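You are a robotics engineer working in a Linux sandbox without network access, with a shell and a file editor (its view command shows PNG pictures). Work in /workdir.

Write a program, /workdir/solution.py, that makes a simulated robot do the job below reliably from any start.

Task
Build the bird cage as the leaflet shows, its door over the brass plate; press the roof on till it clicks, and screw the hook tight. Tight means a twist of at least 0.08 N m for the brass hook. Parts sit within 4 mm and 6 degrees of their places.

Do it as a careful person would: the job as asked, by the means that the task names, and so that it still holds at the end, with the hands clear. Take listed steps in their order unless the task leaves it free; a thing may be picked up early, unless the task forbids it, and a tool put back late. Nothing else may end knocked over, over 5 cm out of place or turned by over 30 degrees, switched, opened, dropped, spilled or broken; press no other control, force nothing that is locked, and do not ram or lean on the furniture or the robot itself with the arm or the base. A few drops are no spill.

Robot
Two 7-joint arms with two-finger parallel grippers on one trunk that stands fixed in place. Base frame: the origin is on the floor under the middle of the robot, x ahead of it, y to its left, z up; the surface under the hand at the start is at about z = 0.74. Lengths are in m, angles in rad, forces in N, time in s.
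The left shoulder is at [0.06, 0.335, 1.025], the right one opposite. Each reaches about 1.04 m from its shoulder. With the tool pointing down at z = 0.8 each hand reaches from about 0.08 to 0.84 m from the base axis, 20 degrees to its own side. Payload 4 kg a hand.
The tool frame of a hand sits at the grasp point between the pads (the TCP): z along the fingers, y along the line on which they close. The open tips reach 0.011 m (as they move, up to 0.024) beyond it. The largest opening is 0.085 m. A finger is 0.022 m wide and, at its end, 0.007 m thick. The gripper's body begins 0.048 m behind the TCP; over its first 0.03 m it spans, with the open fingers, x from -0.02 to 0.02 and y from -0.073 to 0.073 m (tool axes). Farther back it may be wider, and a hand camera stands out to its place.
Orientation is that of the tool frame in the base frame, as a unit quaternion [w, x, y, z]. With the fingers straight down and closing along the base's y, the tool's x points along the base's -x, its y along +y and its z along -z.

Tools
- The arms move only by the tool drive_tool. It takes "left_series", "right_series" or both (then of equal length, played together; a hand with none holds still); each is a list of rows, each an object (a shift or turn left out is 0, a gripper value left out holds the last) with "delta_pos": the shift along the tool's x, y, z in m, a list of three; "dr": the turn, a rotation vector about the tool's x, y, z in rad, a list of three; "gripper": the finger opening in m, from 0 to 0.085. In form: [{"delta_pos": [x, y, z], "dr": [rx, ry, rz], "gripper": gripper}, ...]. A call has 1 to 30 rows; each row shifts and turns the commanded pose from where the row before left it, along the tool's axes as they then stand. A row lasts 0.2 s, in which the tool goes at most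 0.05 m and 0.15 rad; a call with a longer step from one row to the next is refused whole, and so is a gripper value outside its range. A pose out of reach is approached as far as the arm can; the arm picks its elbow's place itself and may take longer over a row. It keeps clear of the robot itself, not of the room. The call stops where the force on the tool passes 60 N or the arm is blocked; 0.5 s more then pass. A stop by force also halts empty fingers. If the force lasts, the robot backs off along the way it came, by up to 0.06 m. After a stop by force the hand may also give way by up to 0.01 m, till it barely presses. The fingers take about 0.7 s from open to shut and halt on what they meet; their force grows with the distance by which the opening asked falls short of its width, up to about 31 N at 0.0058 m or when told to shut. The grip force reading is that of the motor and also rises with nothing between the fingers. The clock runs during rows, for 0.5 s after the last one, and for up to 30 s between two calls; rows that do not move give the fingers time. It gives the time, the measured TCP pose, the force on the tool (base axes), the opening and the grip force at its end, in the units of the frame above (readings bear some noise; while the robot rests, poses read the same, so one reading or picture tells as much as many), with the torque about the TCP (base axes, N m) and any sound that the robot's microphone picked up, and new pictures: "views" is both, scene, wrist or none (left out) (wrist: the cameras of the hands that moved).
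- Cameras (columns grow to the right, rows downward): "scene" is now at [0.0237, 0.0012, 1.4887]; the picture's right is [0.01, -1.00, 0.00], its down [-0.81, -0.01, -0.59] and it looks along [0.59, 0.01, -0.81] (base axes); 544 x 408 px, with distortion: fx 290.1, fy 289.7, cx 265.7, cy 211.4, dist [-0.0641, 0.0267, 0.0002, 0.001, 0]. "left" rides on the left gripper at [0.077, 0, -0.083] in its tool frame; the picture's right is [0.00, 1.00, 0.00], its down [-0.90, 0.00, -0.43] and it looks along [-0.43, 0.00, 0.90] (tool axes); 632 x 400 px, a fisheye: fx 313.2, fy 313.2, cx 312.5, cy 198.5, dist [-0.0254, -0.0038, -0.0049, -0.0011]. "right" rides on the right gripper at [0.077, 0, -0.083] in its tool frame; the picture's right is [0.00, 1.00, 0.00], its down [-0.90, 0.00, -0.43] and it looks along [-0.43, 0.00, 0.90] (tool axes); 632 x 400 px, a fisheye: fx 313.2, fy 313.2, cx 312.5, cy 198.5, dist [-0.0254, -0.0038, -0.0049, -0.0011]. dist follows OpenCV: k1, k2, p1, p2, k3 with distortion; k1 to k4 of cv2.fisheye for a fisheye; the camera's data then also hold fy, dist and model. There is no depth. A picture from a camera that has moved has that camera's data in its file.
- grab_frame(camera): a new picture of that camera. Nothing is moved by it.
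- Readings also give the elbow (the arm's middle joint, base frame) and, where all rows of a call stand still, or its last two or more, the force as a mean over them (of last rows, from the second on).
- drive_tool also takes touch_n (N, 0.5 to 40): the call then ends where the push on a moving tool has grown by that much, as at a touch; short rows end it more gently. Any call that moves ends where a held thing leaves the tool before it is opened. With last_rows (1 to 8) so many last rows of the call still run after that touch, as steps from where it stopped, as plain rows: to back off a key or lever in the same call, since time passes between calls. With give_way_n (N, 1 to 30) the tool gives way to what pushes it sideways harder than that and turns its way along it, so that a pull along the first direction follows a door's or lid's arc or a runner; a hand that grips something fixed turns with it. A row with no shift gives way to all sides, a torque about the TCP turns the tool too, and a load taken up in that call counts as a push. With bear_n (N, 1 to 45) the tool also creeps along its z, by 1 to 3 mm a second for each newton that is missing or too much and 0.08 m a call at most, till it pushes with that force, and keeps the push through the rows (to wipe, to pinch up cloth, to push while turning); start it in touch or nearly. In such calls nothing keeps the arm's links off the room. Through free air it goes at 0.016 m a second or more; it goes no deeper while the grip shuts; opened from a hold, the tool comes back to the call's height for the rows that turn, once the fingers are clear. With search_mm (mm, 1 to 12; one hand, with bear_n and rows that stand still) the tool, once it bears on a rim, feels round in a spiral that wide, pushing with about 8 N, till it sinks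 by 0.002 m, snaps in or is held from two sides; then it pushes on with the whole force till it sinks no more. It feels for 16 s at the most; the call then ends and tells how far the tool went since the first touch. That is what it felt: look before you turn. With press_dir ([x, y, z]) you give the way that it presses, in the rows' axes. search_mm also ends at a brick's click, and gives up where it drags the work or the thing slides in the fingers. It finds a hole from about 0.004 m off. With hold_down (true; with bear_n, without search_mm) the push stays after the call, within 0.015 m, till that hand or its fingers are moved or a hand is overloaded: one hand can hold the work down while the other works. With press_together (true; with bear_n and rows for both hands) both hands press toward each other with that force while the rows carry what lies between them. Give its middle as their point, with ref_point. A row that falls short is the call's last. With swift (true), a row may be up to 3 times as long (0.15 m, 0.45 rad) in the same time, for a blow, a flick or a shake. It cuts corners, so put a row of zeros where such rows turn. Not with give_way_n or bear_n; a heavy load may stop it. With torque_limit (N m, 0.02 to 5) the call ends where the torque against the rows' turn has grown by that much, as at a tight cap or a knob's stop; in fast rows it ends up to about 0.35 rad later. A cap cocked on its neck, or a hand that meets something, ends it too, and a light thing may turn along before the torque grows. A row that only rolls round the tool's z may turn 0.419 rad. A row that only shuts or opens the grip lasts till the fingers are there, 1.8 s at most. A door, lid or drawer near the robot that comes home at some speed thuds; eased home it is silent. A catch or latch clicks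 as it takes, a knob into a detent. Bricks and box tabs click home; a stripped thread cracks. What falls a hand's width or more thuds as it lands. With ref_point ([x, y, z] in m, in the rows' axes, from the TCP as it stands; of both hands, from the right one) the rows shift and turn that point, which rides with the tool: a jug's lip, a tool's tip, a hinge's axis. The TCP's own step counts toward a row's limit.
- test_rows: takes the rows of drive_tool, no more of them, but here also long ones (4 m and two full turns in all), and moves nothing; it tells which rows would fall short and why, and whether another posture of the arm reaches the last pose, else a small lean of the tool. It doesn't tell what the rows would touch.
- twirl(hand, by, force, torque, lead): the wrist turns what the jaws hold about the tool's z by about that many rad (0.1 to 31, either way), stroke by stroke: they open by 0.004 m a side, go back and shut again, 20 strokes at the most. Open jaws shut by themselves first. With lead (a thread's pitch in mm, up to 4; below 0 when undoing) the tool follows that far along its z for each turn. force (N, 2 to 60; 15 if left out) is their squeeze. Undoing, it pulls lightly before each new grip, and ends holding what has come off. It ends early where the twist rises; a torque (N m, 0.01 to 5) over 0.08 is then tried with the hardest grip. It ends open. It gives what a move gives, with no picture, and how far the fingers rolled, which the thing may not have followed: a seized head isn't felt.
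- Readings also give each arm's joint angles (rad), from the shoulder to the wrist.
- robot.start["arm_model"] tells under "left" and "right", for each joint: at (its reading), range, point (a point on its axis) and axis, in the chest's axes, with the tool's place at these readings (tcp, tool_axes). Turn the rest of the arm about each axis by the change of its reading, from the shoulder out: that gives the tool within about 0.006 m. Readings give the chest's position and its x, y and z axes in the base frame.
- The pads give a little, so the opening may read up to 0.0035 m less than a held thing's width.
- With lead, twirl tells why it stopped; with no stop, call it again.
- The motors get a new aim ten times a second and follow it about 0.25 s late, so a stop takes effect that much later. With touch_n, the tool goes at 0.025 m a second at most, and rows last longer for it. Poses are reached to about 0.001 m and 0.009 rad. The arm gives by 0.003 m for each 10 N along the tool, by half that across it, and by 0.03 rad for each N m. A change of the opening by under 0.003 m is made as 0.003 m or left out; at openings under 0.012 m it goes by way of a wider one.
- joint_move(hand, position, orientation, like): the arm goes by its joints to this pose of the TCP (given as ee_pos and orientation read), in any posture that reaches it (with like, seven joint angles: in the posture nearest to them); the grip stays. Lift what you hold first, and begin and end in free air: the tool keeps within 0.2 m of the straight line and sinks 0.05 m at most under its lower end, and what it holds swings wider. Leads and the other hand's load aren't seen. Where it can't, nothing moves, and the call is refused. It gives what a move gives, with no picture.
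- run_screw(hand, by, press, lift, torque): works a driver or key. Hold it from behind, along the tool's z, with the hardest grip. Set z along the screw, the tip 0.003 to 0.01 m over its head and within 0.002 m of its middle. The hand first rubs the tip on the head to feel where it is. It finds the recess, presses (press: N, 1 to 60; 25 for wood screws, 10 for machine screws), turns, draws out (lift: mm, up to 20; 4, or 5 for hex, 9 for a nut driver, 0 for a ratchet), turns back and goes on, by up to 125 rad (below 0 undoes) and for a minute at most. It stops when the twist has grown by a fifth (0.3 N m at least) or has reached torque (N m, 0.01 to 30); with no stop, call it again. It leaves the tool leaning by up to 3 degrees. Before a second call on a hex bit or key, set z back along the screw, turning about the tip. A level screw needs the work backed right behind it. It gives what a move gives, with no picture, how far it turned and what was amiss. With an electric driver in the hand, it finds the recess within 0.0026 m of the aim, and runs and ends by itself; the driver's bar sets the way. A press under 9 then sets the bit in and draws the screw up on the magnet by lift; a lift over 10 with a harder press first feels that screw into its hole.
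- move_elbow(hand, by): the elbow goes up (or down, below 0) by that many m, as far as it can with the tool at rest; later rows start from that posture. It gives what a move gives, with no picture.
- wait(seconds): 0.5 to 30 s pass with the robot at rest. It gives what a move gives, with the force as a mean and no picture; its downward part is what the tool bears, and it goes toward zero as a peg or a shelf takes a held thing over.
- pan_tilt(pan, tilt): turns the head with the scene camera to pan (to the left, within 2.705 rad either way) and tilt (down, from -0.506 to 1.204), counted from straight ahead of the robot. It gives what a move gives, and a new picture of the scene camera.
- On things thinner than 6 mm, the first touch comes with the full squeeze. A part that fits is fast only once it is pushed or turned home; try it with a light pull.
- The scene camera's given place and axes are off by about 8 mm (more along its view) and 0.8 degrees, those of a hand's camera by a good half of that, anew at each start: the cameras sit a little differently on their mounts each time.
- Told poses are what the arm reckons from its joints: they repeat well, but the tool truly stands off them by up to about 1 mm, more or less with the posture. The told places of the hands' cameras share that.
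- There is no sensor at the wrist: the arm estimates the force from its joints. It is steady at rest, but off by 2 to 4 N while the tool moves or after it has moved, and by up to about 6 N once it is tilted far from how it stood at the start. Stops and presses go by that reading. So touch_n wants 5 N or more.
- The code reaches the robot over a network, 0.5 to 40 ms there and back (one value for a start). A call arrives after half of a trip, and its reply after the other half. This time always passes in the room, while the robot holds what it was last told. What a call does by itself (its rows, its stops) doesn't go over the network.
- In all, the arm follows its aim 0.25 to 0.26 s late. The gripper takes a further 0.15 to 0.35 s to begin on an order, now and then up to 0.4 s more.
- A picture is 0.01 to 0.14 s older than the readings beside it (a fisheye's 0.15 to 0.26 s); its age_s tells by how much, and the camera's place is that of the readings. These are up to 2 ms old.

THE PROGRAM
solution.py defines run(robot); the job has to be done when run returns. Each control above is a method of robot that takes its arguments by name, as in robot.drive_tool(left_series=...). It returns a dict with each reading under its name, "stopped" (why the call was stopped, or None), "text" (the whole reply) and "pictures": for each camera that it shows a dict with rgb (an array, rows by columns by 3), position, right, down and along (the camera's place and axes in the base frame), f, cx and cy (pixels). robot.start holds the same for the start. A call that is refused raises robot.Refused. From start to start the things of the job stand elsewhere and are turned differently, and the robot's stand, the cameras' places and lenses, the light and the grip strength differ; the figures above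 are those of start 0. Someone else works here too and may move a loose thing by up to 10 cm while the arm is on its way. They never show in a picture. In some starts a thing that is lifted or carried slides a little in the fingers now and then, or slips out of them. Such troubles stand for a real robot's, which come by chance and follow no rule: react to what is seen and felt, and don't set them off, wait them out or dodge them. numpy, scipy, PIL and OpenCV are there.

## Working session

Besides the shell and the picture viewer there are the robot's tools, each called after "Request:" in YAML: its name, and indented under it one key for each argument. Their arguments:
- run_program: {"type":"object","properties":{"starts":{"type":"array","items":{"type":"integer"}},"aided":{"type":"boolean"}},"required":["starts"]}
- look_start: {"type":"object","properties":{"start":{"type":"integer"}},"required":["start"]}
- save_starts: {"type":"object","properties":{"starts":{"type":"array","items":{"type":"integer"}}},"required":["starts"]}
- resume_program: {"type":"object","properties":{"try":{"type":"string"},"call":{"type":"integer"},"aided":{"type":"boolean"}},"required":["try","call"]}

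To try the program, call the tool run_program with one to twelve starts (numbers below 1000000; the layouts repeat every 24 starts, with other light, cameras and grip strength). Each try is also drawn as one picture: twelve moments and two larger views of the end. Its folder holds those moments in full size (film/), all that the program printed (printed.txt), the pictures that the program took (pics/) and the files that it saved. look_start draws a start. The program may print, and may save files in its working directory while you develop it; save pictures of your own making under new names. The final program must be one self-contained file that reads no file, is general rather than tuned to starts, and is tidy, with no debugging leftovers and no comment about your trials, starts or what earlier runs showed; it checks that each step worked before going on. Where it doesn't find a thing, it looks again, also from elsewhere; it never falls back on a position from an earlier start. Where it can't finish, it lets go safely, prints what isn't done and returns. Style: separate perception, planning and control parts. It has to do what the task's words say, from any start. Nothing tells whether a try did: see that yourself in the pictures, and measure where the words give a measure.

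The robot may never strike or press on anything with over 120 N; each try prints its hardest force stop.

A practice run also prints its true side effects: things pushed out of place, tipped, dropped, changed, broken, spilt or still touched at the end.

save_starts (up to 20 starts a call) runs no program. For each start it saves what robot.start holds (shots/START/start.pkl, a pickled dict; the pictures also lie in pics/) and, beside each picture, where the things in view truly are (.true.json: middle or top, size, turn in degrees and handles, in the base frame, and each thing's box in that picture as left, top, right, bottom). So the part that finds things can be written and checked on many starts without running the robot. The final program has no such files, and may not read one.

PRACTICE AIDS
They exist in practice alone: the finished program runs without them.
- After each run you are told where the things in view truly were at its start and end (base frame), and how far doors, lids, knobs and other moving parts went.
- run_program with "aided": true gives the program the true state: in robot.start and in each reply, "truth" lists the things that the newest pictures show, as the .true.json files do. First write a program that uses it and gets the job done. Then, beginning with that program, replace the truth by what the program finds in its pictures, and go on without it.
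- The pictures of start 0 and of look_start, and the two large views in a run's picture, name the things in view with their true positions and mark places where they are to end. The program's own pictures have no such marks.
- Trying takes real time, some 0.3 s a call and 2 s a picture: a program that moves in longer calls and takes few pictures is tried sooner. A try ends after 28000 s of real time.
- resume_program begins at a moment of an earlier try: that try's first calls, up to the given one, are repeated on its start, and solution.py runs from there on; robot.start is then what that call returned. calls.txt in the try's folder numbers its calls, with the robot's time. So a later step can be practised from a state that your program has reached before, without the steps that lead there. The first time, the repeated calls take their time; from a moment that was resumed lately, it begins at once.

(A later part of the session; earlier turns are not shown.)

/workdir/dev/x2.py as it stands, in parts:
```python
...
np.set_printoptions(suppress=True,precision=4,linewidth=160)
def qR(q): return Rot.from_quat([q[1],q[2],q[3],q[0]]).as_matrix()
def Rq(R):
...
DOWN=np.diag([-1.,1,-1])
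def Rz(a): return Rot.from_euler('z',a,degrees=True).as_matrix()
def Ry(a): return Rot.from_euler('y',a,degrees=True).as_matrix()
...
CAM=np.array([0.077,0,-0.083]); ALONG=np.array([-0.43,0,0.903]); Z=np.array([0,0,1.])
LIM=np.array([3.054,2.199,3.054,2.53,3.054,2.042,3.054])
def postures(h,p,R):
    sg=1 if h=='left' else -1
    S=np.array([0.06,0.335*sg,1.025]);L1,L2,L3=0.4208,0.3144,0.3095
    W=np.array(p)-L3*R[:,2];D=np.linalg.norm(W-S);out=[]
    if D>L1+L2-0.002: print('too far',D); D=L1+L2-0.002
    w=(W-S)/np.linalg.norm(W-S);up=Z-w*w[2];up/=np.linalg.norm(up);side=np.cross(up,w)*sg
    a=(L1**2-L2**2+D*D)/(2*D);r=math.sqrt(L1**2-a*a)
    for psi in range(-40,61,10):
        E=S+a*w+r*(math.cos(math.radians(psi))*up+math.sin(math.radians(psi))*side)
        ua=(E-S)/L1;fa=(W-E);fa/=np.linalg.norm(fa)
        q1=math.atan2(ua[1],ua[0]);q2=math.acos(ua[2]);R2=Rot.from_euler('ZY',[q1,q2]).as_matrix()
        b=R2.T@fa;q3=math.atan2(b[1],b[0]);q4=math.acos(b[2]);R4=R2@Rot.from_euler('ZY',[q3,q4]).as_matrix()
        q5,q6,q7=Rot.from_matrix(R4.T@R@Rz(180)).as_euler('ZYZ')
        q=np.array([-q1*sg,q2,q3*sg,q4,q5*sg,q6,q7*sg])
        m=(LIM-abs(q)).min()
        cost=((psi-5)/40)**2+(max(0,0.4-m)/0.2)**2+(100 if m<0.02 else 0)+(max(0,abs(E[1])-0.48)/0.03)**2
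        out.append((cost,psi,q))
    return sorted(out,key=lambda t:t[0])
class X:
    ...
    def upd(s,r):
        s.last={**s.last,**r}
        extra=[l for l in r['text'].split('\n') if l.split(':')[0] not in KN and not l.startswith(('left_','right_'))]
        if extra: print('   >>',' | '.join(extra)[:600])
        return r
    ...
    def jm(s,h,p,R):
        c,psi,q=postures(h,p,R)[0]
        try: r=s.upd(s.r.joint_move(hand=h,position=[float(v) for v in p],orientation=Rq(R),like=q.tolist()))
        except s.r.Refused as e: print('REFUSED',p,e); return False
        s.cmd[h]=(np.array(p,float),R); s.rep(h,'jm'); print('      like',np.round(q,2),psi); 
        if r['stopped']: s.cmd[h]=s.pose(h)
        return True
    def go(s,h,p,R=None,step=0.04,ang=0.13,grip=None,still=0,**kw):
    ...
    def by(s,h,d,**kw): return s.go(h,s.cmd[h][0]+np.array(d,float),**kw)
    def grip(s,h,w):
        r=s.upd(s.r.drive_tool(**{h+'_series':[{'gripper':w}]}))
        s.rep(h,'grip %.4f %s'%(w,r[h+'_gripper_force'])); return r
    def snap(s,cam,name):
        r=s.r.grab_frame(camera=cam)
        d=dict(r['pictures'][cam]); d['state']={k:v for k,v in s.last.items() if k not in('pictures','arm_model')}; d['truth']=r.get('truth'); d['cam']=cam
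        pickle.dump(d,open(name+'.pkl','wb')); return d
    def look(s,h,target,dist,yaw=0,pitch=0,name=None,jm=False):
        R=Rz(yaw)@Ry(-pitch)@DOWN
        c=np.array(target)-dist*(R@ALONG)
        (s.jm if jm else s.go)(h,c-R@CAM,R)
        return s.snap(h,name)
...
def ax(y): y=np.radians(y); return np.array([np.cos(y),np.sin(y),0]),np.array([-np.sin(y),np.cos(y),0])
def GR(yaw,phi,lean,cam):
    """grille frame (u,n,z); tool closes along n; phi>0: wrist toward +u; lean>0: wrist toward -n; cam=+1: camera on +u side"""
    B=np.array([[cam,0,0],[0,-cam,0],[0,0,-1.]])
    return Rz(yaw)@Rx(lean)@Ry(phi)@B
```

Request:
run_program:
  starts: [0]

```text
start 0: the program ran to its end; ended at 60 s after 39 calls; force stops 0; side effects: cage side0 is still touched; picture: runs/005_start0/film.png
truly, at the start (base frame, m): side grille middle [0.72, 0.22, 0.832], turned -92.0 degrees; side grille middle [0.775, 0.218, 0.832], turned -92.0 degrees; back grille middle [0.844, 0.216, 0.832], turned -92.0 degrees; front grille middle [0.659, 0.222, 0.832], turned -92.0 degrees; sliding door middle [0.466, -0.299, 0.794], turned -90.0 degrees; floor pan middle [0.557, 0.195, 0.751], turned -89.0 degrees; wooden perch middle [0.511, 0.378, 0.772], turned -86.0 degrees; seed cup middle [0.48, -0.171, 0.755], turned -105.0 degrees; seed cup middle [0.55, -0.269, 0.755], turned -101.0 degrees; cage roof middle [0.728, -0.295, 0.771], turned -78.0 degrees; brass hook middle [0.476, -0.369, 0.79], turned 0.0 degrees; door holder middle [0.475, -0.324, 0.761], turned -90.0 degrees; perch holder middle [0.511, 0.378, 0.757], turned -86.0 degrees; cage frame middle [0.615, -0.02, 0.834], turned -90.0 degrees
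truly, at the end (base frame, m): side grille middle [0.481, 0.093, 0.953], turned -180.0 degrees; side grille middle [0.776, 0.218, 0.832], turned -92.0 degrees; back grille middle [0.844, 0.216, 0.832], turned -92.0 degrees; front grille middle [0.659, 0.222, 0.832], turned -92.0 degrees; sliding door middle [0.466, -0.299, 0.794], turned -90.0 degrees; floor pan middle [0.557, 0.195, 0.751], turned -89.0 degrees; wooden perch middle [0.511, 0.378, 0.772], turned -86.0 degrees; seed cup middle [0.48, -0.171, 0.755], turned -105.0 degrees; seed cup middle [0.55, -0.269, 0.755], turned -101.0 degrees; cage roof middle [0.728, -0.295, 0.771], turned -78.0 degrees; brass hook middle [0.476, -0.369, 0.79], turned 0.0 degrees; cage frame middle [0.615, -0.02, 0.834], turned -90.0 degrees; perch holder middle [0.511, 0.378, 0.757], turned -86.0 degrees; grille holder middle [0.749, 0.219, 0.765], turned -92.0 degrees; door holder middle [0.475, -0.324, 0.761], turned -90.0 degrees
12]
l go [0.7128 0.1907 0.8986] e [0.8 0.5 0.6] [0.  0.  0.2] F [0.0, -0.4, 1.4] [0.14, -0.09, -0.03] w 0.0057 q [ 0.21  1.01 -0.01  0.7   0.01  1.44  1.39] t 40.6
   >> left joints allow a turn about the tool's z of: [1.745, -4.712]
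l go [0.7119 0.1902 0.9476] e [-0.1 -0.  -0.4] [0.  0.2 0.1] F [-1.9, 1.3, 2.7] [-0.12, -0.3, -0.03] w 0.0057 q [ 0.21  1.   -0.01  0.56  0.01  1.59  1.39] t 42.3
   >> left joints allow a turn about the tool's z of: [1.745, -4.712]
l go [0.7116 0.19   0.9572] e [-0.4 -0.2 -0.8] [0.  0.2 0.1] F [-1.4, 0.1, 3.4] [-0.08, -0.2, -0.09] w 0.0057 q [ 0.21  1.   -0.01  0.53  0.01  1.62  1.39] t 43.0
   >> left joints allow a turn about the tool's z of: [1.745, -4.712]
l go [0.6921 0.1901 0.9584] e [ 0.1 -0.1  0.4] [0.  0.2 0.1] F [-0.1, 1.0, 1.5] [-0.11, -0.04, -0.02] w 0.0057 q [ 0.21  0.92 -0.02  0.7   0.01  1.53  1.38] t 43.8
   >> left joints allow a turn about the tool's z of: [1.745, -4.538]
l go [0.6816 0.1903 1.0625] e [-0.4  0.1 -0.5] [-0.1  0.2  0.1] F [-0.7, 0.9, 0.8] [-0.27, -0.03, 0.04] w 0.0057 q [ 0.22  0.94 -0.02  0.31  0.01  1.9   1.38] t 44.9
   >> left joints allow a turn about the tool's z of: [2.618, -5.061]
l go [0.4996 0.1501 1.0701] e [-0.4  0.1  0.1] [-0.1  0.2  0.1] F [0.3, 2.1, 0.4] [-0.29, -0.04, -0.14] w 0.0057 q [ 0.37  0.4  -0.03  1.28  0.01  1.47  1.21] t 46.7
   >> left joints allow a turn about the tool's z of: [1.396, -6.283]
l go [0.4502 0.1004 1.0194] e [ 0.2  0.4 -0.6] [-0.  -0.1  0.2] F [-0.6, 0.0, 2.9] [-0.07, -0.01, -0.05] w 0.0057 q [ 0.29  0.39 -0.35  1.48  0.14  1.29  2.48] t 49.6
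r jm [ 0.4806 -0.054   1.0152] e [ 0.6  0.2 -0. ] [-0.2  0.2  0.2] F [0.2, -2.3, -0.2] [0.08, 0.26, 0.03] w 0.0853 q [ 0.05  0.46  0.    1.83 -1.11  1.15 -0.97] t 54.3
      like [ 0.06  0.46 -0.    1.84 -1.12  1.14 -0.96] 0
   >> right joints allow a turn about the tool's z of: [1.571, -6.109]
r go [0.4804 0.0193 1.0398] e [0.4 0.1 0.2] [-0.  -0.1 -0.1] F [0.9, -1.0, 0.3] [0.14, 0.43, -0.12] w 0.0853 q [ 0.65  0.41  0.38  1.57 -0.82  1.13 -1.53] t 55.6
   >> right joints allow a turn about the tool's z of: [1.396, -6.283]
r go [0.4258 0.022  1.0243] e [-0.2 -0.8 -0. ] [-0.1 -0.1 -0.2] F [0.2, -2.8, 1.8] [0.09, 0.49, 0.2] w 0.0853 q [ 0.9   0.12  0.3   2.14 -1.14  0.3  -1.78] t 57.1
   >> right joints allow a turn about the tool's z of: [1.92, -5.061]
r go [0.5339 0.0226 1.0239] e [-0.1 -0.2 -0.4] [-0.2 -0.3  0.1] F [0.6, 0.3, 0.0] [-0.15, 0.47, -0.08] w 0.0853 q [ 0.35  0.85  0.17  0.92 -0.84  1.71 -1.15] t 59.7
```

```bash
cd /workdir; grep -v "joints allow" runs/005_start0/printed.txt | head -26 | cut -c1-170; python3 dev/view.py runs/005_start0/{pre,held,held2,g0,g2,g3}.pkl
```

```text
r jm [ 0.3998 -0.2503  1.1001] e [-0.2 -0.3  0.1] [-0.3 -0.   0. ] F [1.3, 0.2, -0.6] [-0.13, 0.53, -0.05] w 0.0853 q [ 0.23  0.09  0.    1.59  0.    1.46 -2.33] t 14.7
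      like [ 0.24  0.09  0.    1.59 -0.    1.46 -2.34] 0
l jm [0.6719 0.1908 0.9975] e [-0.1  0.6 -0.5] [0.1 0.1 0.1] F [-1.0, 0.2, 1.1] [-0.11, -0.05, -0.08] w 0.0853 q [ 0.22  0.84 -0.    0.72  0.    1.58  1.38] t 19.0
      like [ 0.23  0.84  0.    0.72 -0.    1.58  1.37] 0
l grip 0.0300 0.0 [0.6719 0.1907 0.9979] e [-0.1  0.5 -0.1] [0.  0.2 0.1] F [-1.0, 0.3, 1.2] [-0.14, -0.03, -0.15] w 0.03 q [ 0.22  0.84 -0.    0.72  0.    1.58  1.38] t 
l go [0.7117 0.1908 0.938 ] e [-0.3  0.6 -0. ] [0.  0.3 0.1] F [1.1, -0.3, 1.8] [0.03, 0.07, -0.03] w 0.03 q [ 0.21  1.   -0.    0.59  0.    1.56  1.4 ] t 21.4
l go [0.7119 0.1898 0.8984] e [-0.1 -0.4  0.4] [0.  0.2 0.1] F [1.1, 1.2, 2.4] [-0.22, 0.11, -0.15] w 0.03 q [ 0.21  1.01 -0.01  0.7   0.    1.44  1.39] t 22.5
l grip 0.0000 28.8 [0.712  0.1898 0.8985] e [ 0.  -0.4  0.5] [0.  0.2 0.1] F [1.1, 1.4, 1.9] [-0.26, 0.1, -0.13] w 0.0057 q [ 0.21  1.01 -0.01  0.7   0.    1.44  1.39] t 
l go [0.7111 0.1899 0.8985] e [ 0.1 -0.4  0.5] [0.  0.  0.1] F [1.9, 1.0, 1.5] [-0.23, -0.01, -0.1] w 0.0057 q [ 0.21  1.   -0.01  0.71  0.    1.43  1.39] t 25.1
l go [0.7106 0.1899 0.8985] e [ 0.6 -0.4  0.5] [-0.  -0.2  0.1] F [2.7, 1.0, 1.5] [-0.21, 0.01, -0.08] w 0.0057 q [ 0.21  1.   -0.01  0.71  0.    1.43  1.39] t 26.3
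l go [0.7098 0.1902 0.8988] e [ 0.8 -0.1  0.8] [-0.2 -0.3  0.1] F [3.4, 0.6, 1.9] [-0.3, -0.07, -0.1] w 0.0057 q [ 0.21  0.99 -0.01  0.73  0.    1.41  1.39] t 27.4
l go [0.709  0.1901 0.8983] e [ 1.  -0.3  0.3] [-0.1 -0.4  0.1] F [4.2, 0.7, 1.2] [-0.29, -0.16, -0.08] w 0.0057 q [ 0.21  0.99 -0.01  0.74  0.01  1.41  1.39] t 28.5
l go [0.708  0.19   0.8986] e [ 1.  -0.4  0.6] [-0.1 -0.4  0.1] F [5.2, 0.7, 1.5] [-0.26, -0.08, -0.16] w 0.0057 q [ 0.21  0.98 -0.01  0.75  0.01  1.4   1.39] t 29.6
l go [0.7075 0.19   0.8986] e [ 1.5 -0.4  0.6] [-0.1 -0.4  0.1] F [5.7, 0.4, 1.7] [-0.24, -0.07, -0.14] w 0.0057 q [ 0.21  0.98 -0.01  0.75  0.01  1.4   1.39] t 30.7
l go [0.7088 0.1902 0.8983] e [-0.2 -0.1  0.3] [ 0.1 -0.1  0.1] F [1.9, 0.2, 3.4] [-0.19, 0.0, -0.11] w 0.0057 q [ 0.21  0.99 -0.01  0.73  0.01  1.42  1.39] t 31.8
l go [0.712  0.19   0.8986] e [ 0.  -0.2  0.6] [0.  0.3 0.1] F [-0.8, -0.4, 2.8] [0.0, 0.02, -0.12] w 0.0057 q [ 0.21  1.01 -0.01  0.69  0.    1.45  1.39] t 32.9
l go [0.7126 0.19   0.8984] e [-0.4 -0.2  0.4] [0.  0.3 0.1] F [-1.6, 0.0, 1.9] [-0.06, 0.05, -0.19] w 0.0057 q [ 0.21  1.01 -0.01  0.68  0.    1.45  1.39] t 34.0
l go [0.7132 0.1899 0.8985] e [-0.8 -0.3  0.5] [0.1 0.4 0.1] F [-1.8, -0.4, 1.8] [-0.01, 0.11, -0.26] w 0.0057 q [ 0.21  1.02 -0.01  0.68  0.    1.46  1.4 ] t 35.1
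l go [0.7145 0.1901 0.8986] e [-0.5 -0.   0.6] [0.  0.6 0.1] F [-2.8, -0.4, 1.8] [-0.02, 0.19, -0.2] w 0.0057 q [ 0.21  1.03 -0.01  0.65  0.    1.47  1.4 ] t 36.2
l go [0.7151 0.1899 0.8984] e [-0.9 -0.2  0.4] [0.  0.6 0.1] F [-4.0, -0.2, 2.0] [-0.09, 0.21, -0.15] w 0.0057 q [ 0.2   1.03 -0.01  0.65  0.    1.48  1.4 ] t 37.3
l go [0.7154 0.1898 0.8984] e [-1.6 -0.3  0.4] [-0.1  0.6  0.1] F [-4.7, -0.4, 2.0] [-0.11, 0.18, -0.15] w 0.0057 q [ 0.2   1.03 -0.01  0.64  0.    1.48  1.4 ] t 38.4
l go [0.7166 0.1896 0.8986] e [-1.4 -0.4  0.6] [-0.1  0.7  0.2] F [-4.7, -1.0, 1.9] [0.01, 0.19, -0.04] w 0.0057 q [ 0.2   1.04 -0.01  0.63  0.    1.48  1.39] t 39.5
l go [0.7128 0.1907 0.8986] e [0.8 0.5 0.6] [0.  0.  0.2] F [0.0, -0.4, 1.4] [0.14, -0.09, -0.03] w 0.0057 q [ 0.21  1.01 -0.01  0.7   0.01  1.44  1.39] t 40.6
l go [0.7119 0.1902 0.9476] e [-0.1 -0.  -0.4] [0.  0.2 0.1] F [-1.9, 1.3, 2.7] [-0.12, -0.3, -0.03] w 0.0057 q [ 0.21  1.   -0.01  0.56  0.01  1.59  1.39] t 42.3
l go [0.7116 0.19   0.9572] e [-0.4 -0.2 -0.8] [0.  0.2 0.1] F [-1.4, 0.1, 3.4] [-0.08, -0.2, -0.09] w 0.0057 q [ 0.21  1.   -0.01  0.53  0.01  1.62  1.39] t 43.0
l go [0.6921 0.1901 0.9584] e [ 0.1 -0.1  0.4] [0.  0.2 0.1] F [-0.1, 1.0, 1.5] [-0.11, -0.04, -0.02] w 0.0057 q [ 0.21  0.92 -0.02  0.7   0.01  1.53  1.38] t 43.8
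```

View /workdir/pics/v.png

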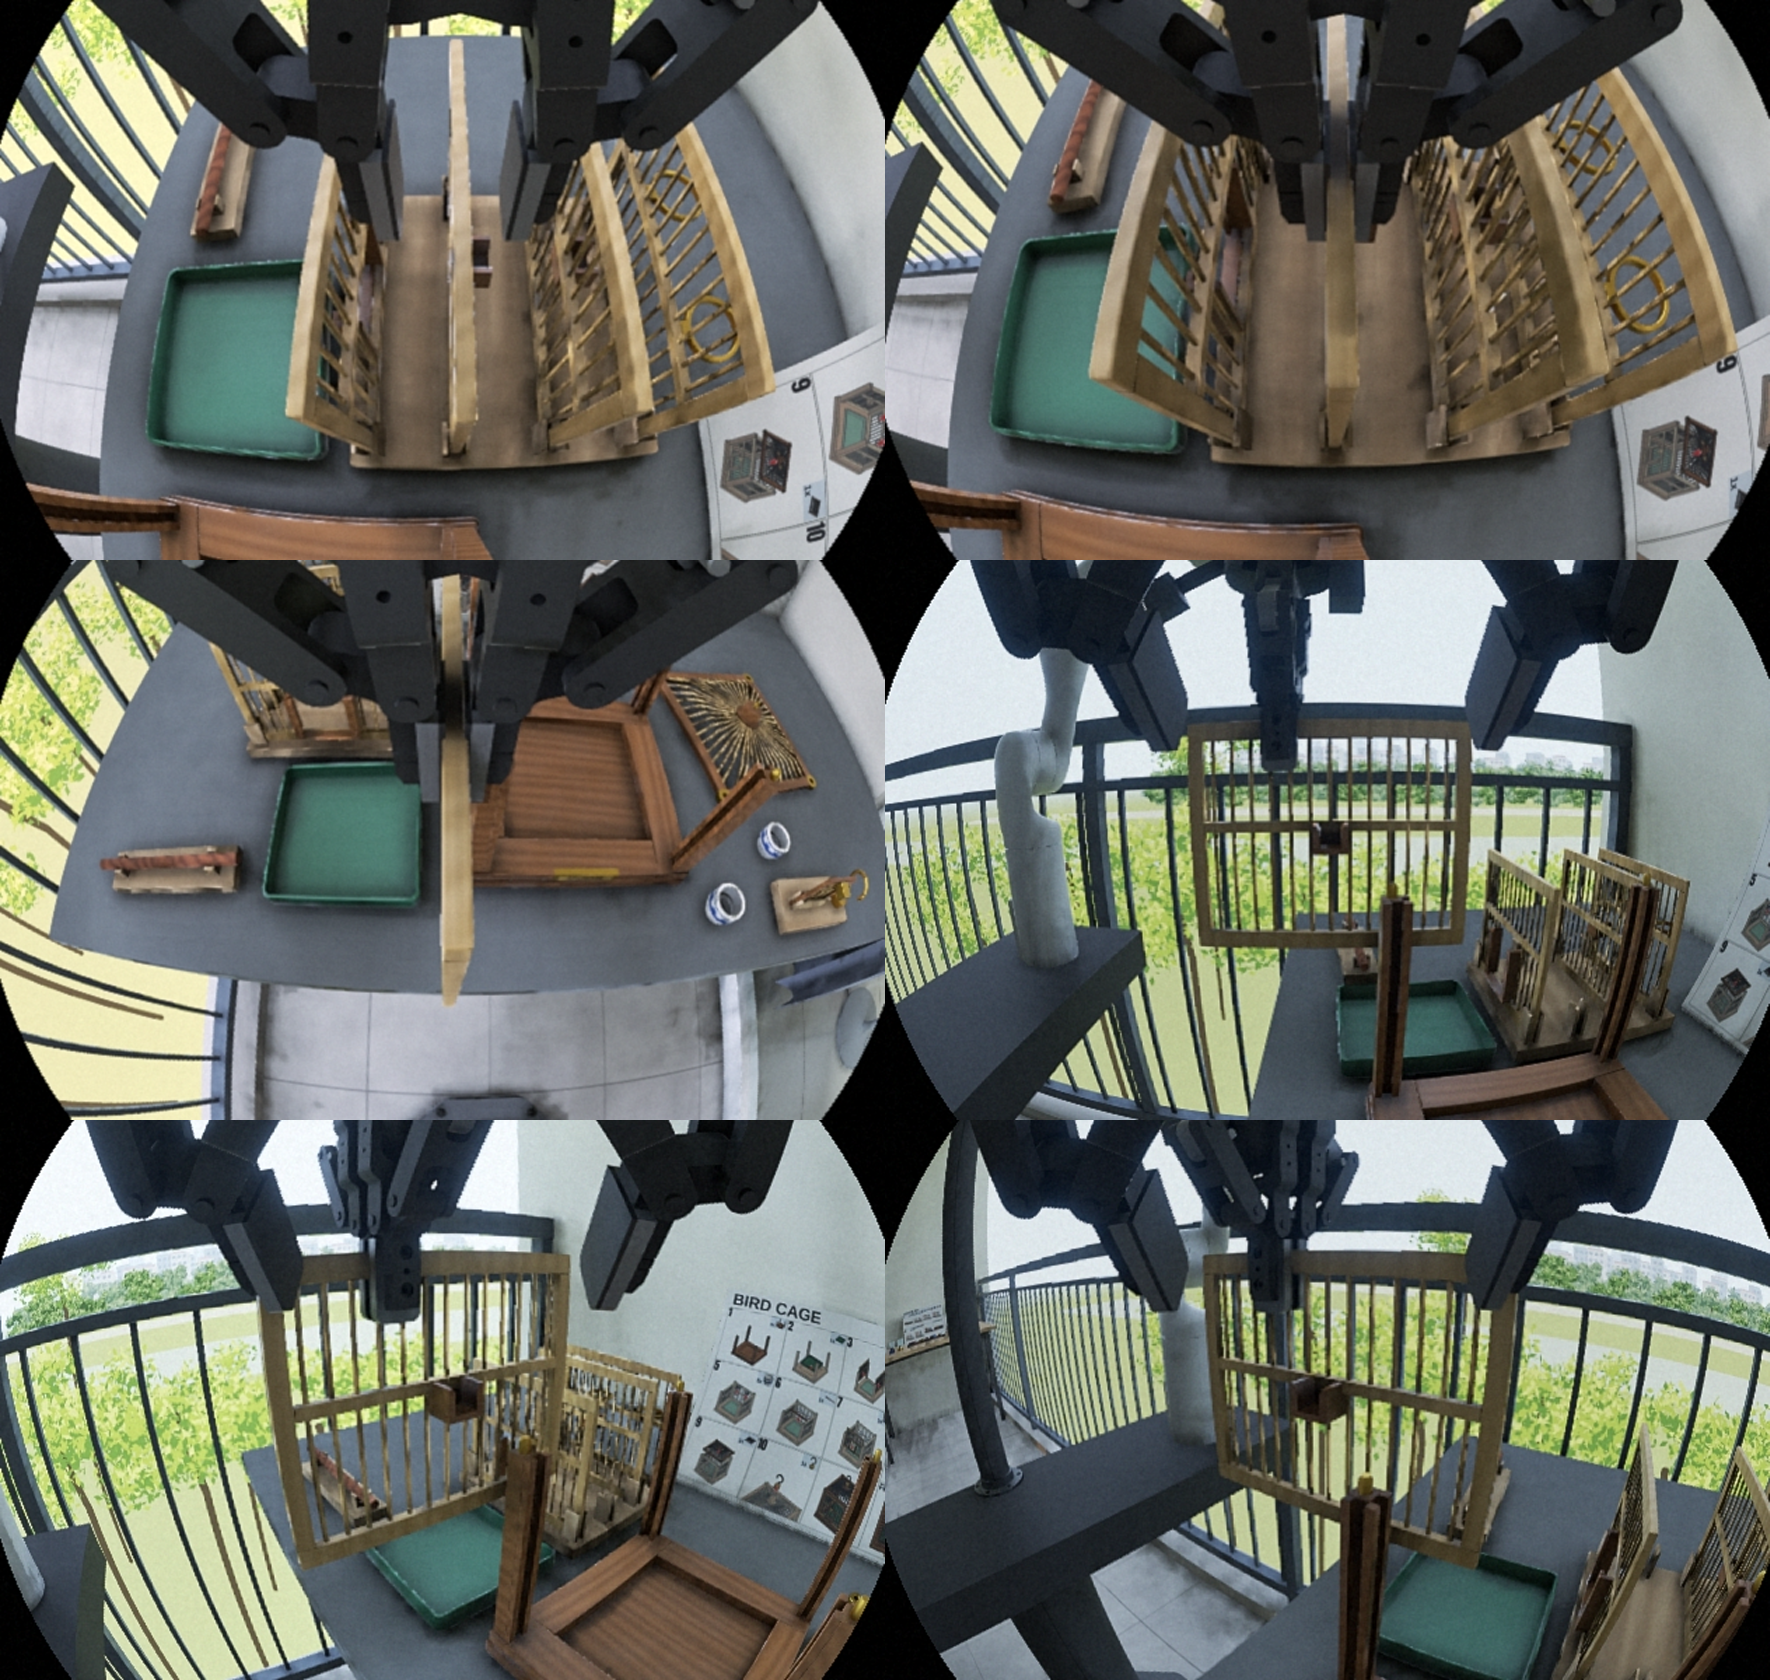

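```bash
cd /workdir
python3 - <<'E'
s=open('/workdir/dev/x2.py').read()
s=s.replace("def qR(q)","_log=open('log.txt','w')\n_print=print\ndef print(*a): _print(*a,file=_log,flush=True)\ndef qR(q)",1)
s=s.replace("not l.startswith(('left_','right_'))","not l.startswith(('left_','right_')) and 'joints allow' not in l")
s+='''def tip(w): return 0.011+math.sqrt(0.0572**2-(w/2-0.005)**2)-0.0432
'''
open('/workdir/dev/x2.py','w').write(s)
E
cat > dev/e4.py <<'E'
def run(robot):
    x=X(robot);L='left';R_='right'
    x.go(R_,[0.40,-0.25,1.10])
    # pan by its left wall
    u,n=ax(-89);c=np.array([0.557,0.195,0.0])
    R=Rz(-89-90)@Ry(0)@GR(0,0,0,-1)
    g=c-0.069*u+(0.746+tip(0.003))*Z
    x.jm(L,g+[0,0,0.25],R); x.grip(L,0.03); x.go(L,g+0.06*Z); x.snap(L,'panpre'); x.go(L,g,step=0.02); x.grip(L,0)
    x.by(L,0.03*Z,step=0.01); x.snap(L,'panheld'); x.by(L,[-0.01,0,0.19])
    g2=np.array([0.615,-0.02+0.069,0.0]); R=GR(180,0,0,-1)
    x.go(L,g2+0.98*Z,R); x.go(L,g2+0.82*Z); x.snap(L,'panover')
    x.look(R_,[0.615,0.0,0.79],0.33,45,25,'panR',jm=True)
    x.go(L,g2+0.76*Z,step=0.005,touch_n=6); x.grip(L,0.012); x.snap(L,'panin'); x.by(L,0.22*Z)
    x.go(R_,[0.42,-0.2,1.10])
    def runner(c,yaw,back=0):
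        u,n=ax(yaw); R=Rz(yaw+90)@Ry(-60)@Rz(180)@DOWN
        return np.array([c[0],c[1],0.803])+n*(-0.085-0.003-0.002-0.0198)-back*R[:,2],R
    p,R=runner((0.748,0.219),-92,0.05)
    x.grip(L,0.085)
    x.jm(L,p+[-0.03,0,0.2],R); x.go(L,p); x.snap(L,'runpre')
    x.go(L,*runner((0.748,0.219),-92),step=0.02); x.grip(L,0); x.snap(L,'runheld')
    for t in (0.1,0.3,0.6,1):
        x.go(L,*runner((0.748-t*0.068,0.219+t*0.016),-92-18*t),step=0.008,ang=0.03)
    x.grip(L,0.085); x.go(L,*runner((0.68,0.235),-110,0.06)); x.snap(L,'runpost'); x.by(L,0.2*Z)
    x.look(L,[0.68,0.235,0.9],0.2,160,-15,'top',jm=True)
E
cat dev/x2.py dev/e4.py > solution.py
```

```text
(no output)
```

Request:
run_program:
  starts: [0]
  aided: true

```text
start 0: the program ran to its end; ended at 75 s after 37 calls; force stops 0; side effects: none; picture: runs/006_start0/film.png
truly, at the start (base frame, m): side grille middle [0.72, 0.22, 0.832], turned -92.0 degrees; side grille middle [0.775, 0.218, 0.832], turned -92.0 degrees; back grille middle [0.844, 0.216, 0.832], turned -92.0 degrees; front grille middle [0.659, 0.222, 0.832], turned -92.0 degrees; sliding door middle [0.466, -0.299, 0.794], turned -90.0 degrees; floor pan middle [0.557, 0.195, 0.751], turned -89.0 degrees; wooden perch middle [0.511, 0.378, 0.772], turned -86.0 degrees; seed cup middle [0.48, -0.171, 0.755], turned -105.0 degrees; seed cup middle [0.55, -0.269, 0.755], turned -101.0 degrees; cage roof middle [0.728, -0.295, 0.771], turned -78.0 degrees; brass hook middle [0.476, -0.369, 0.79], turned 0.0 degrees; door holder middle [0.475, -0.324, 0.761], turned -90.0 degrees; perch holder middle [0.511, 0.378, 0.757], turned -86.0 degrees; cage frame middle [0.615, -0.02, 0.834], turned -90.0 degrees
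truly, at the end (base frame, m): side grille middle [0.677, 0.23, 0.832], turned -103.0 degrees; side grille middle [0.73, 0.217, 0.832], turned -103.0 degrees; back grille middle [0.797, 0.202, 0.832], turned -103.0 degrees; front grille middle [0.614, 0.235, 0.832], turned -103.0 degrees; sliding door middle [0.466, -0.299, 0.794], turned -90.0 degrees; floor pan middle [0.614, -0.02, 0.769], turned -90.0 degrees; wooden perch middle [0.511, 0.378, 0.772], turned -86.0 degrees; seed cup middle [0.48, -0.171, 0.755], turned -105.0 degrees; seed cup middle [0.55, -0.269, 0.755], turned -101.0 degrees; cage roof middle [0.728, -0.295, 0.771], turned -78.0 degrees; brass hook middle [0.476, -0.369, 0.79], turned 0.0 degrees; grille holder middle [0.704, 0.224, 0.765], turned -103.0 degrees; perch holder middle [0.511, 0.378, 0.757], turned -86.0 degrees; cage frame middle [0.615, -0.02, 0.834], turned -90.0 degrees; door holder middle [0.475, -0.324, 0.761], turned -90.0 degrees
```

```bash
cd /workdir; cut -c1-190 runs/006_start0/log.txt | grep -v like; python3 dev/view.py runs/006_start0/{panheld,panR,runheld,runpost}.pkl
```

```text
r go [ 0.3995 -0.2502  1.1003] e [-0.5 -0.2  0.3] [ 0.2  0.  -0. ] F [0.6, 0.6, 1.4] [-0.21, 0.35, -0.06] w 0.0853 q [-0.25  0.12 -0.54  1.58  0.06  1.46  2.85] t 1.3
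l jm [0.5558 0.2639 1.021 ] e [ 0.  -0.1  0.1] [-0.   0.2 -0.1] F [-0.4, -0.1, 2.1] [-0.01, -0.08, -0.12] w 0.0853 q [ 0.14  0.48  0.02  1.31 -0.01  1.36 -0.14] t 9.9
l grip 0.0300 0.0 [0.5558 0.2639 1.0211] e [ 0.  -0.1  0.2] [-0.   0.1 -0.1] F [-0.4, 0.0, 2.0] [-0.01, -0.07, -0.13] w 0.03 q [ 0.14  0.48  0.02  1.31 -0.01  1.36 -0.14] t 11.5
l go [0.5562 0.2635 0.8309] e [ 0.4 -0.5  0. ] [-0.   0.1 -0.1] F [0.8, -0.8, 1.5] [0.16, 0.27, -0.08] w 0.03 q [ 0.14  0.69  0.01  1.61 -0.01  0.84 -0.14] t 13.0
l go [0.5557 0.2637 0.7706] e [-0.1 -0.3 -0.3] [-0.   0.2 -0.1] F [-0.1, 1.2, 1.9] [-0.22, -0.04, 0.03] w 0.03 q [ 0.14  0.79  0.01  1.65 -0.01  0.7  -0.13] t 14.1
l grip 0.0000 26.2 [0.5557 0.2637 0.7705] e [-0.1 -0.3 -0.4] [-0.   0.2 -0.1] F [-0.3, 1.1, 1.7] [-0.23, -0.09, 0.03] w 0.0027 q [ 0.14  0.79  0.01  1.65 -0.01  0.7  -0.13] t 15.6
l go [0.5559 0.2638 0.8012] e [ 0.1 -0.2  0.3] [ 0.1  0.2 -0.1] F [0.9, 0.3, 0.1] [-0.09, 0.11, -0.06] w 0.0027 q [ 0.14  0.74  0.01  1.64 -0.01  0.77 -0.14] t 16.9
l go [0.5454 0.2641 0.9914] e [-0.4  0.1  0.5] [ 0.1  0.2 -0.1] F [-0.4, 0.5, 2.4] [0.02, -0.12, -0.03] w 0.0027 q [ 0.14  0.48  0.01  1.41 -0.    1.26 -0.14] t 18.6
l go [0.6152 0.0484 0.9799] e [ 0.2 -0.6 -0.1] [ 0.1 -0.1  0.1] F [1.1, 0.0, 1.3] [-0.03, 0.2, -0.06] w 0.0027 q [ 0.47  0.82  0.    0.82  0.    1.5  -0.47] t 20.3
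l go [0.6154 0.0486 0.8206] e [ 0.4 -0.4  0.6] [-0.1 -0.3  0.1] F [0.5, -1.4, 0.9] [0.1, 0.08, 0.0] w 0.0027 q [ 0.47  0.94  0.    1.1   0.    1.1  -0.47] t 21.8
r jm [ 0.509  -0.1058  0.9574] e [-0.2  0.  -0. ] [-0.2  0.1  0.3] F [1.4, -0.7, 1.7] [-0.18, 0.5, 0.22] w 0.0853 q [ 0.4   0.31  0.06  1.9  -0.38  0.57 -2.42] t 37.6
   >> stopped in row 8 (left hand): the force on the tool changed by as much as was asked; the commanded pose now lies on the row's line, as far along as the tool got
l go [0.6145 0.0487 0.7939] e [-0.5 -0.3 33.9] [-0.  -0.1  0.1] F [0.3, -2.3, 1.2] [0.4, 0.14, 0.06] w 0.0027 q [ 0.47  0.98  0.    1.12 -0.    1.05 -0.47] t 39.7
l grip 0.0120 0.1 [0.6145 0.0487 0.7942] e [0.  0.  0.3] [0. 0. 0.] F [0.7, -2.1, 0.4] [0.31, 0.11, 0.02] w 0.012 q [ 0.47  0.98  0.    1.12 -0.    1.05 -0.47] t 41.1
l go [0.6149 0.0489 1.0141] e [0.4 0.2 0.2] [-0.1 -0.  -0. ] F [0.1, 0.6, 3.6] [-0.19, 0.08, -0.02] w 0.012 q [ 0.47  0.82  0.01  0.72 -0.    1.6  -0.47] t 42.9
r go [ 0.4204 -0.1996  1.1013] e [0.4 0.4 1.3] [-0.2  0.   0.3] F [1.4, -1.7, 0.1] [0.05, 0.24, 0.08] w 0.0853 q [ 0.3  -0.09  0.15  1.86 -0.28  1.03 -2.4 ] t 44.5
l grip 0.0850 0.0 [0.6151 0.0488 1.0137] e [ 0.6  0.1 -0.2] [0. 0. 0.] F [-0.1, 0.6, 3.5] [-0.09, 0.02, -0.03] w 0.0853 q [ 0.47  0.82  0.01  0.72 -0.    1.61 -0.47] t 46.2
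l jm [0.5649 0.2238 1.028 ] e [-0.1 -0.5  0. ] [ 0.2 -0.3  0.3] F [2.4, 2.5, 4.2] [-0.19, 0.9, -0.34] w 0.0853 q [-0.24  0.26 -0.74  2.33  2.27  0.65 -2.45] t 53.5
l go [0.5946 0.2239 0.8273] e [-0.4 -0.4 -0.7] [-0.3 -0.2 -0.3] F [3.0, 1.6, 3.1] [-0.08, 0.75, -0.2] w 0.0853 q [-0.08  1.   -0.57  2.38  2.73  1.34 -2.71] t 55.2
l go [0.6382 0.223  0.8024] e [-0.1  0.2 -0.6] [-0.2  0.1 -0.2] F [3.3, 0.4, 3.5] [-0.04, 0.87, 0.05] w 0.0853 q [-0.11  1.06 -0.55  2.23  2.77  1.25 -2.66] t 56.3
l grip 0.0000 30.7 [0.6381 0.223  0.8028] e [-0.2  0.2 -0.2] [-0.2  0.  -0.2] F [3.4, 0.4, 3.7] [-0.05, 0.89, 0.07] w 0.068 q [-0.11  1.06 -0.55  2.23  2.77  1.25 -2.66] t 58.1
l go [0.6335 0.2285 0.8034] e [1.9 0.6 0.4] [-0.2 -0.2  0.4] F [7.3, -1.8, 3.7] [-0.09, 0.87, 0.15] w 0.068 q [-0.13  1.06 -0.55  2.26  2.82  1.25 -2.66] t 59.0
l go [0.6197 0.2379 0.803 ] e [ 1. -0.  0.] [-0.1 -0.1  0. ] F [7.2, -1.2, 4.7] [0.06, 1.04, 0.11] w 0.068 q [-0.26  1.09 -0.6   2.31  2.94  1.26 -2.58] t 60.1
l go [0.601  0.2528 0.8025] e [ 0.9 -0.1 -0.5] [ 0.1  0.1 -0. ] F [6.6, -1.5, 3.1] [0.13, 0.78, -0.06] w 0.068 q [-0.51  1.2  -0.78  2.37  3.05  1.24 -2.31] t 61.4
   >> the left upper arm leant on something, up to 22 N | stops so far: 1 | stopped in row 3 (left hand): the arm was blocked (upper arm on something outside); the commanded pose is now the 
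l go [0.5965 0.2521 0.8031] e [ 19.7 -20.5   0.1] [0.4 0.1 5.8] F [4.0, 1.4, 3.9] [-0.13, 0.83, -0.36] w 0.068 q [-0.58  1.26 -0.86  2.38  3.05  1.22 -2.2 ] t 62.4
   >> the left upper arm leant on something, up to 10 N | stops so far: 1
l grip 0.0850 0.1 [0.597  0.252  0.8035] e [ 0.5 -0.1  0.4] [-0.   0.  -0.4] F [3.4, 1.7, 3.8] [-0.14, 0.78, -0.35] w 0.0848 q [-0.58  1.25 -0.86  2.38  3.05  1.22 -2.2 ] t 63.5
   >> the left upper arm leant on something, up to 57 N | hardest press of base, trunk or arm so far: 53 N | stops so far: 2 | stopped in row 2 (left hand): the arm was blocked (upper arm on
l go [0.5915 0.2325 0.8226] e [ 63.5 -57.8 -10.4] [ 1.1 -0.8  2.9] F [2.7, 1.1, 2.0] [-0.1, 0.55, -0.22] w 0.0848 q [-0.57  1.23 -0.92  2.4   3.01  1.22 -2.15] t 65.1
   >> hardest press of base, trunk or arm so far: 53 N | stops so far: 2
l go [0.5908 0.2324 1.0227] e [-0.7 -0.1  0.1] [0.  0.2 0. ] F [2.8, 1.6, 3.2] [-0.02, 0.73, -0.25] w 0.0848 q [-0.84  0.55 -1.26  2.28  2.52  0.56 -2.14] t 66.6
   >> hardest press of base, trunk or arm so far: 53 N | stops so far: 2
l jm [0.6644 0.2408 0.9968] e [-0.   0.1  0.2] [0.1 0.3 0.1] F [1.4, -1.3, 1.9] [0.17, 0.33, -0.12] w 0.0848 q [ 0.1   0.58 -0.02  1.25 -0.05  1.06  0.25] t 74.8
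```

View /workdir/pics/v.png

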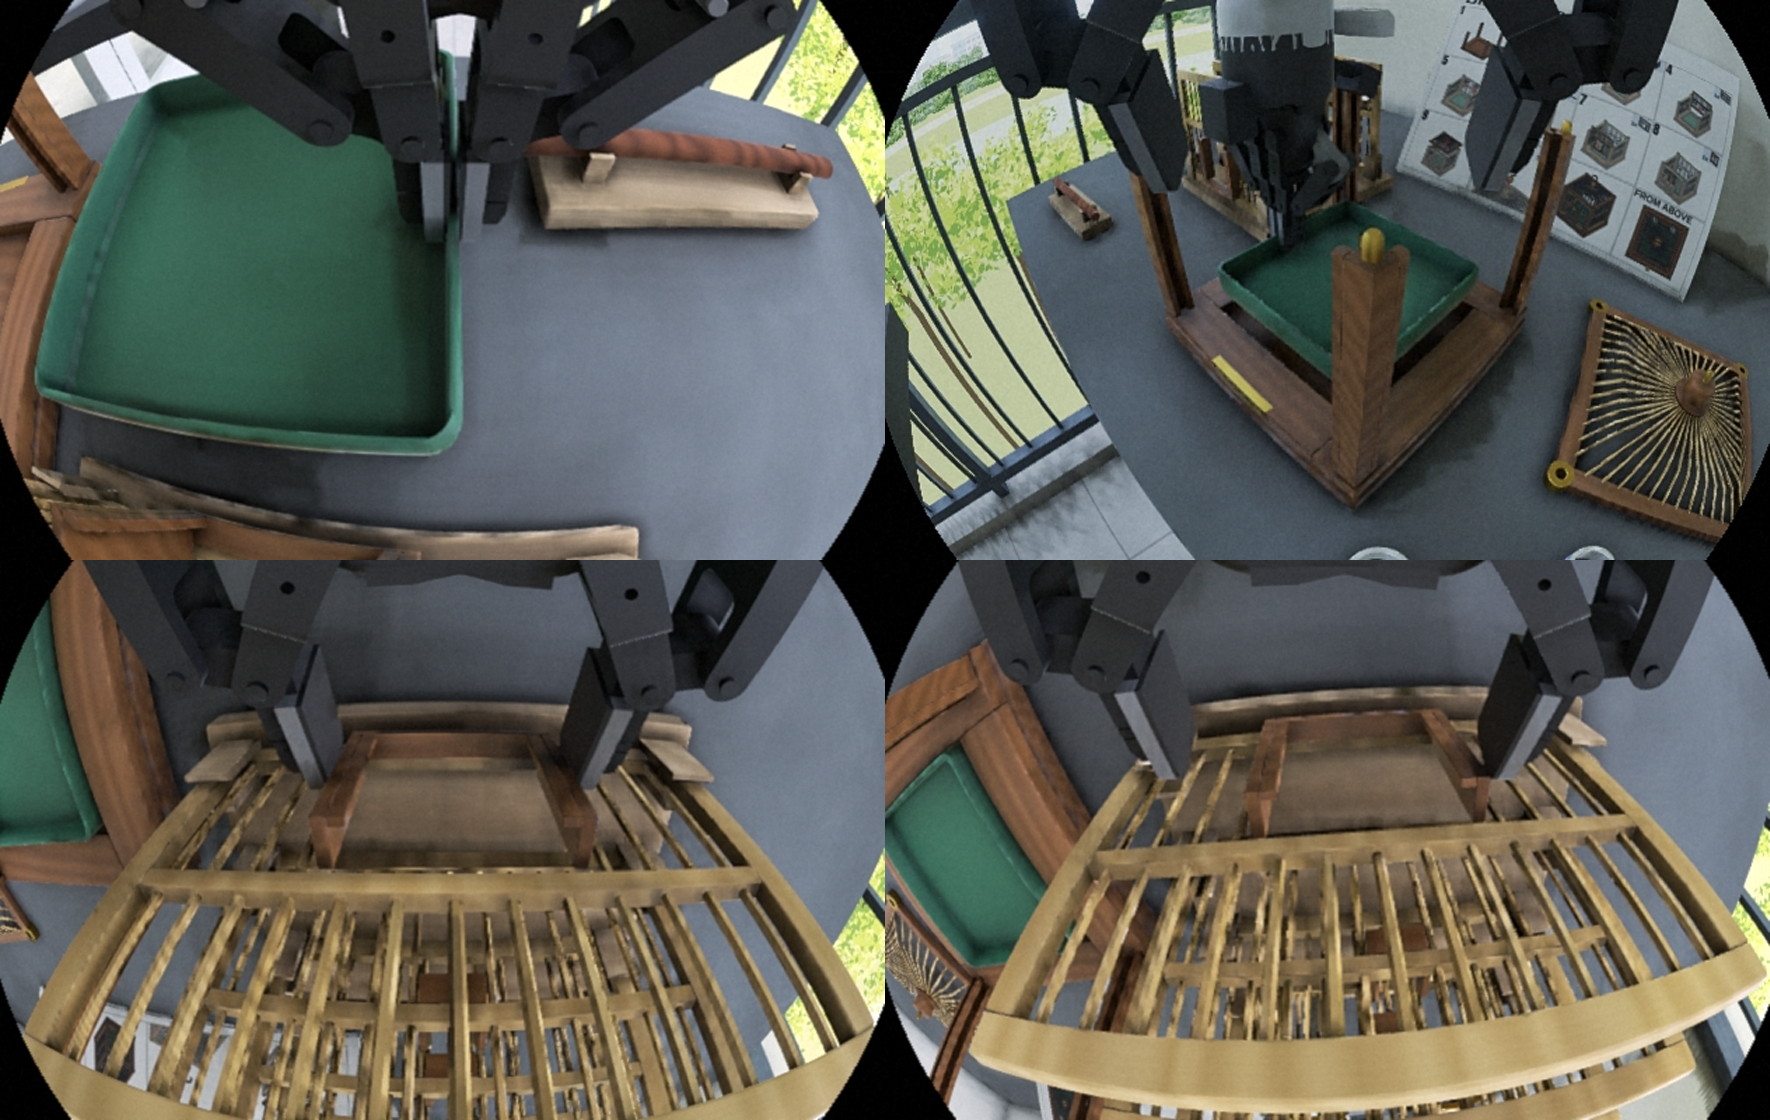

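```bash
cd /workdir
python3 - <<'E'
s=open('/workdir/dev/x2.py').read()
a=s.index("        q=np.array([-q1*sg"); b=s.index("    return sorted(out")
s=s[:a]+'''        wr=lambda a:(a+np.pi)%(2*np.pi)-np.pi
        for fl,(a5,a6,a7) in enumerate(((q5,q6,q7),(wr(q5+np.pi),-q6,wr(q7+np.pi)))):
            q=np.array([-q1*sg,q2,q3*sg,q4,a5*sg,a6,a7*sg])
            m=(LIM-abs(q)).min()
            cost=((psi-0)/40)**2+(max(0,0.4-m)/0.2)**2+(100 if m<0.02 else 0)+(max(0,abs(E[1])-0.48)/0.03)**2+(a5/2)**2
            out.append((cost,psi,q))
'''+s[b:]
s+='''def runner(c,yaw,back=0):
    u,n=ax(yaw); R=Rz(yaw+90)@Ry(-60)@Rz(180)@DOWN
    return np.array([c[0],c[1],0.803])+n*(-0.0835-0.003-0.002-0.0198)-back*R[:,2],R
'''
open('/workdir/dev/x2.py','w').write(s)
E
cat > dev/e5.py <<'E'
def run(robot):
    x=X(robot);L='left';R_='right'
    x.go(R_,[0.40,-0.25,1.10])
    u,n=ax(-89);c=np.array([0.557,0.195,0.0])
    R=Rz(-89-90)@Ry(0)@GR(0,0,0,-1)
    g=c-0.069*u+(0.746+tip(0.003))*Z
    x.jm(L,g+[0,0,0.25],R); x.go(L,g+0.06*Z,grip=0.03); x.go(L,g,step=0.02); x.grip(L,0)
    x.by(L,[-0.0,0,0.22])
    g2=np.array([0.615,-0.02+0.069,0.0]); R=GR(180,0,0,-1)
    x.go(L,g2+0.98*Z,R); x.go(L,g2+0.82*Z)
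    x.go(L,g2+0.76*Z,step=0.005,touch_n=6); x.grip(L,0.012); x.by(L,0.22*Z)
    c=np.array([0.748,0.219,0]);yaw=-92
    p,R=runner(c,yaw,0.05)
    x.grip(L,0.085)
    x.jm(L,p+[-0.03,0,0.2],R); x.go(L,p)
    x.go(L,*runner(c,yaw),step=0.02); x.grip(L,0)
    yaw=-100; x.go(L,*runner(c,yaw),step=0.008,ang=0.03)
    c=c-0.07*ax(yaw)[1]; x.go(L,*runner(c,yaw),step=0.008,ang=0.03)
    for yaw in (-105,-110): x.go(L,*runner(c,yaw),step=0.008,ang=0.03)
    print('rack',c,yaw)
    x.grip(L,0.085); x.go(L,*runner(c,yaw,0.04)); x.by(L,0.2*Z)
    x.look(L,[0.68,0.235,0.9],0.2,160,-15,'top',jm=True)
    i=0
    for tgt,d,yaw,pitch in [([0.475,-0.335,0.80],0.17,90,0),([0.475,-0.335,0.80],0.17,90,45),([0.475,-0.335,0.80],0.17,135,20),([0.475,-0.335,0.80],0.17,180,-25),([0.475,-0.335,0.80],0.17,200,10),([0.475,-0.335,0.80],0.17,270,20),
        ([0.55,-0.269,0.76],0.17,240,0),([0.728,-0.295,0.78],0.25,180,-25),([0.728,-0.295,0.79],0.15,180,-45)]:
        R=Rz(yaw)@Ry(-pitch)@DOWN; t=np.array(tgt)-d*(R@ALONG)-R@CAM
        x.jm(R_,[t[0],t[1],1.0],R); x.look(R_,tgt,d,yaw,pitch,'d%d'%i); x.go(R_,[t[0],t[1],1.0]); i+=1
    for tgt,d,yaw,pitch in [([0.475,-0.335,0.80],0.17,0,30),([0.728,-0.295,0.78],0.2,0,40)]:
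        R=Rz(yaw)@Ry(-pitch)@DOWN; t=np.array(tgt)-d*(R@ALONG)-R@CAM
        x.jm(R_,[t[0],t[1],1.0],R); x.look(R_,tgt,d,yaw,pitch,'d%d'%i); x.go(R_,[t[0],t[1],1.0]); i+=1
E
cat dev/x2.py dev/e5.py > solution.py
```

```text
(no output)
```

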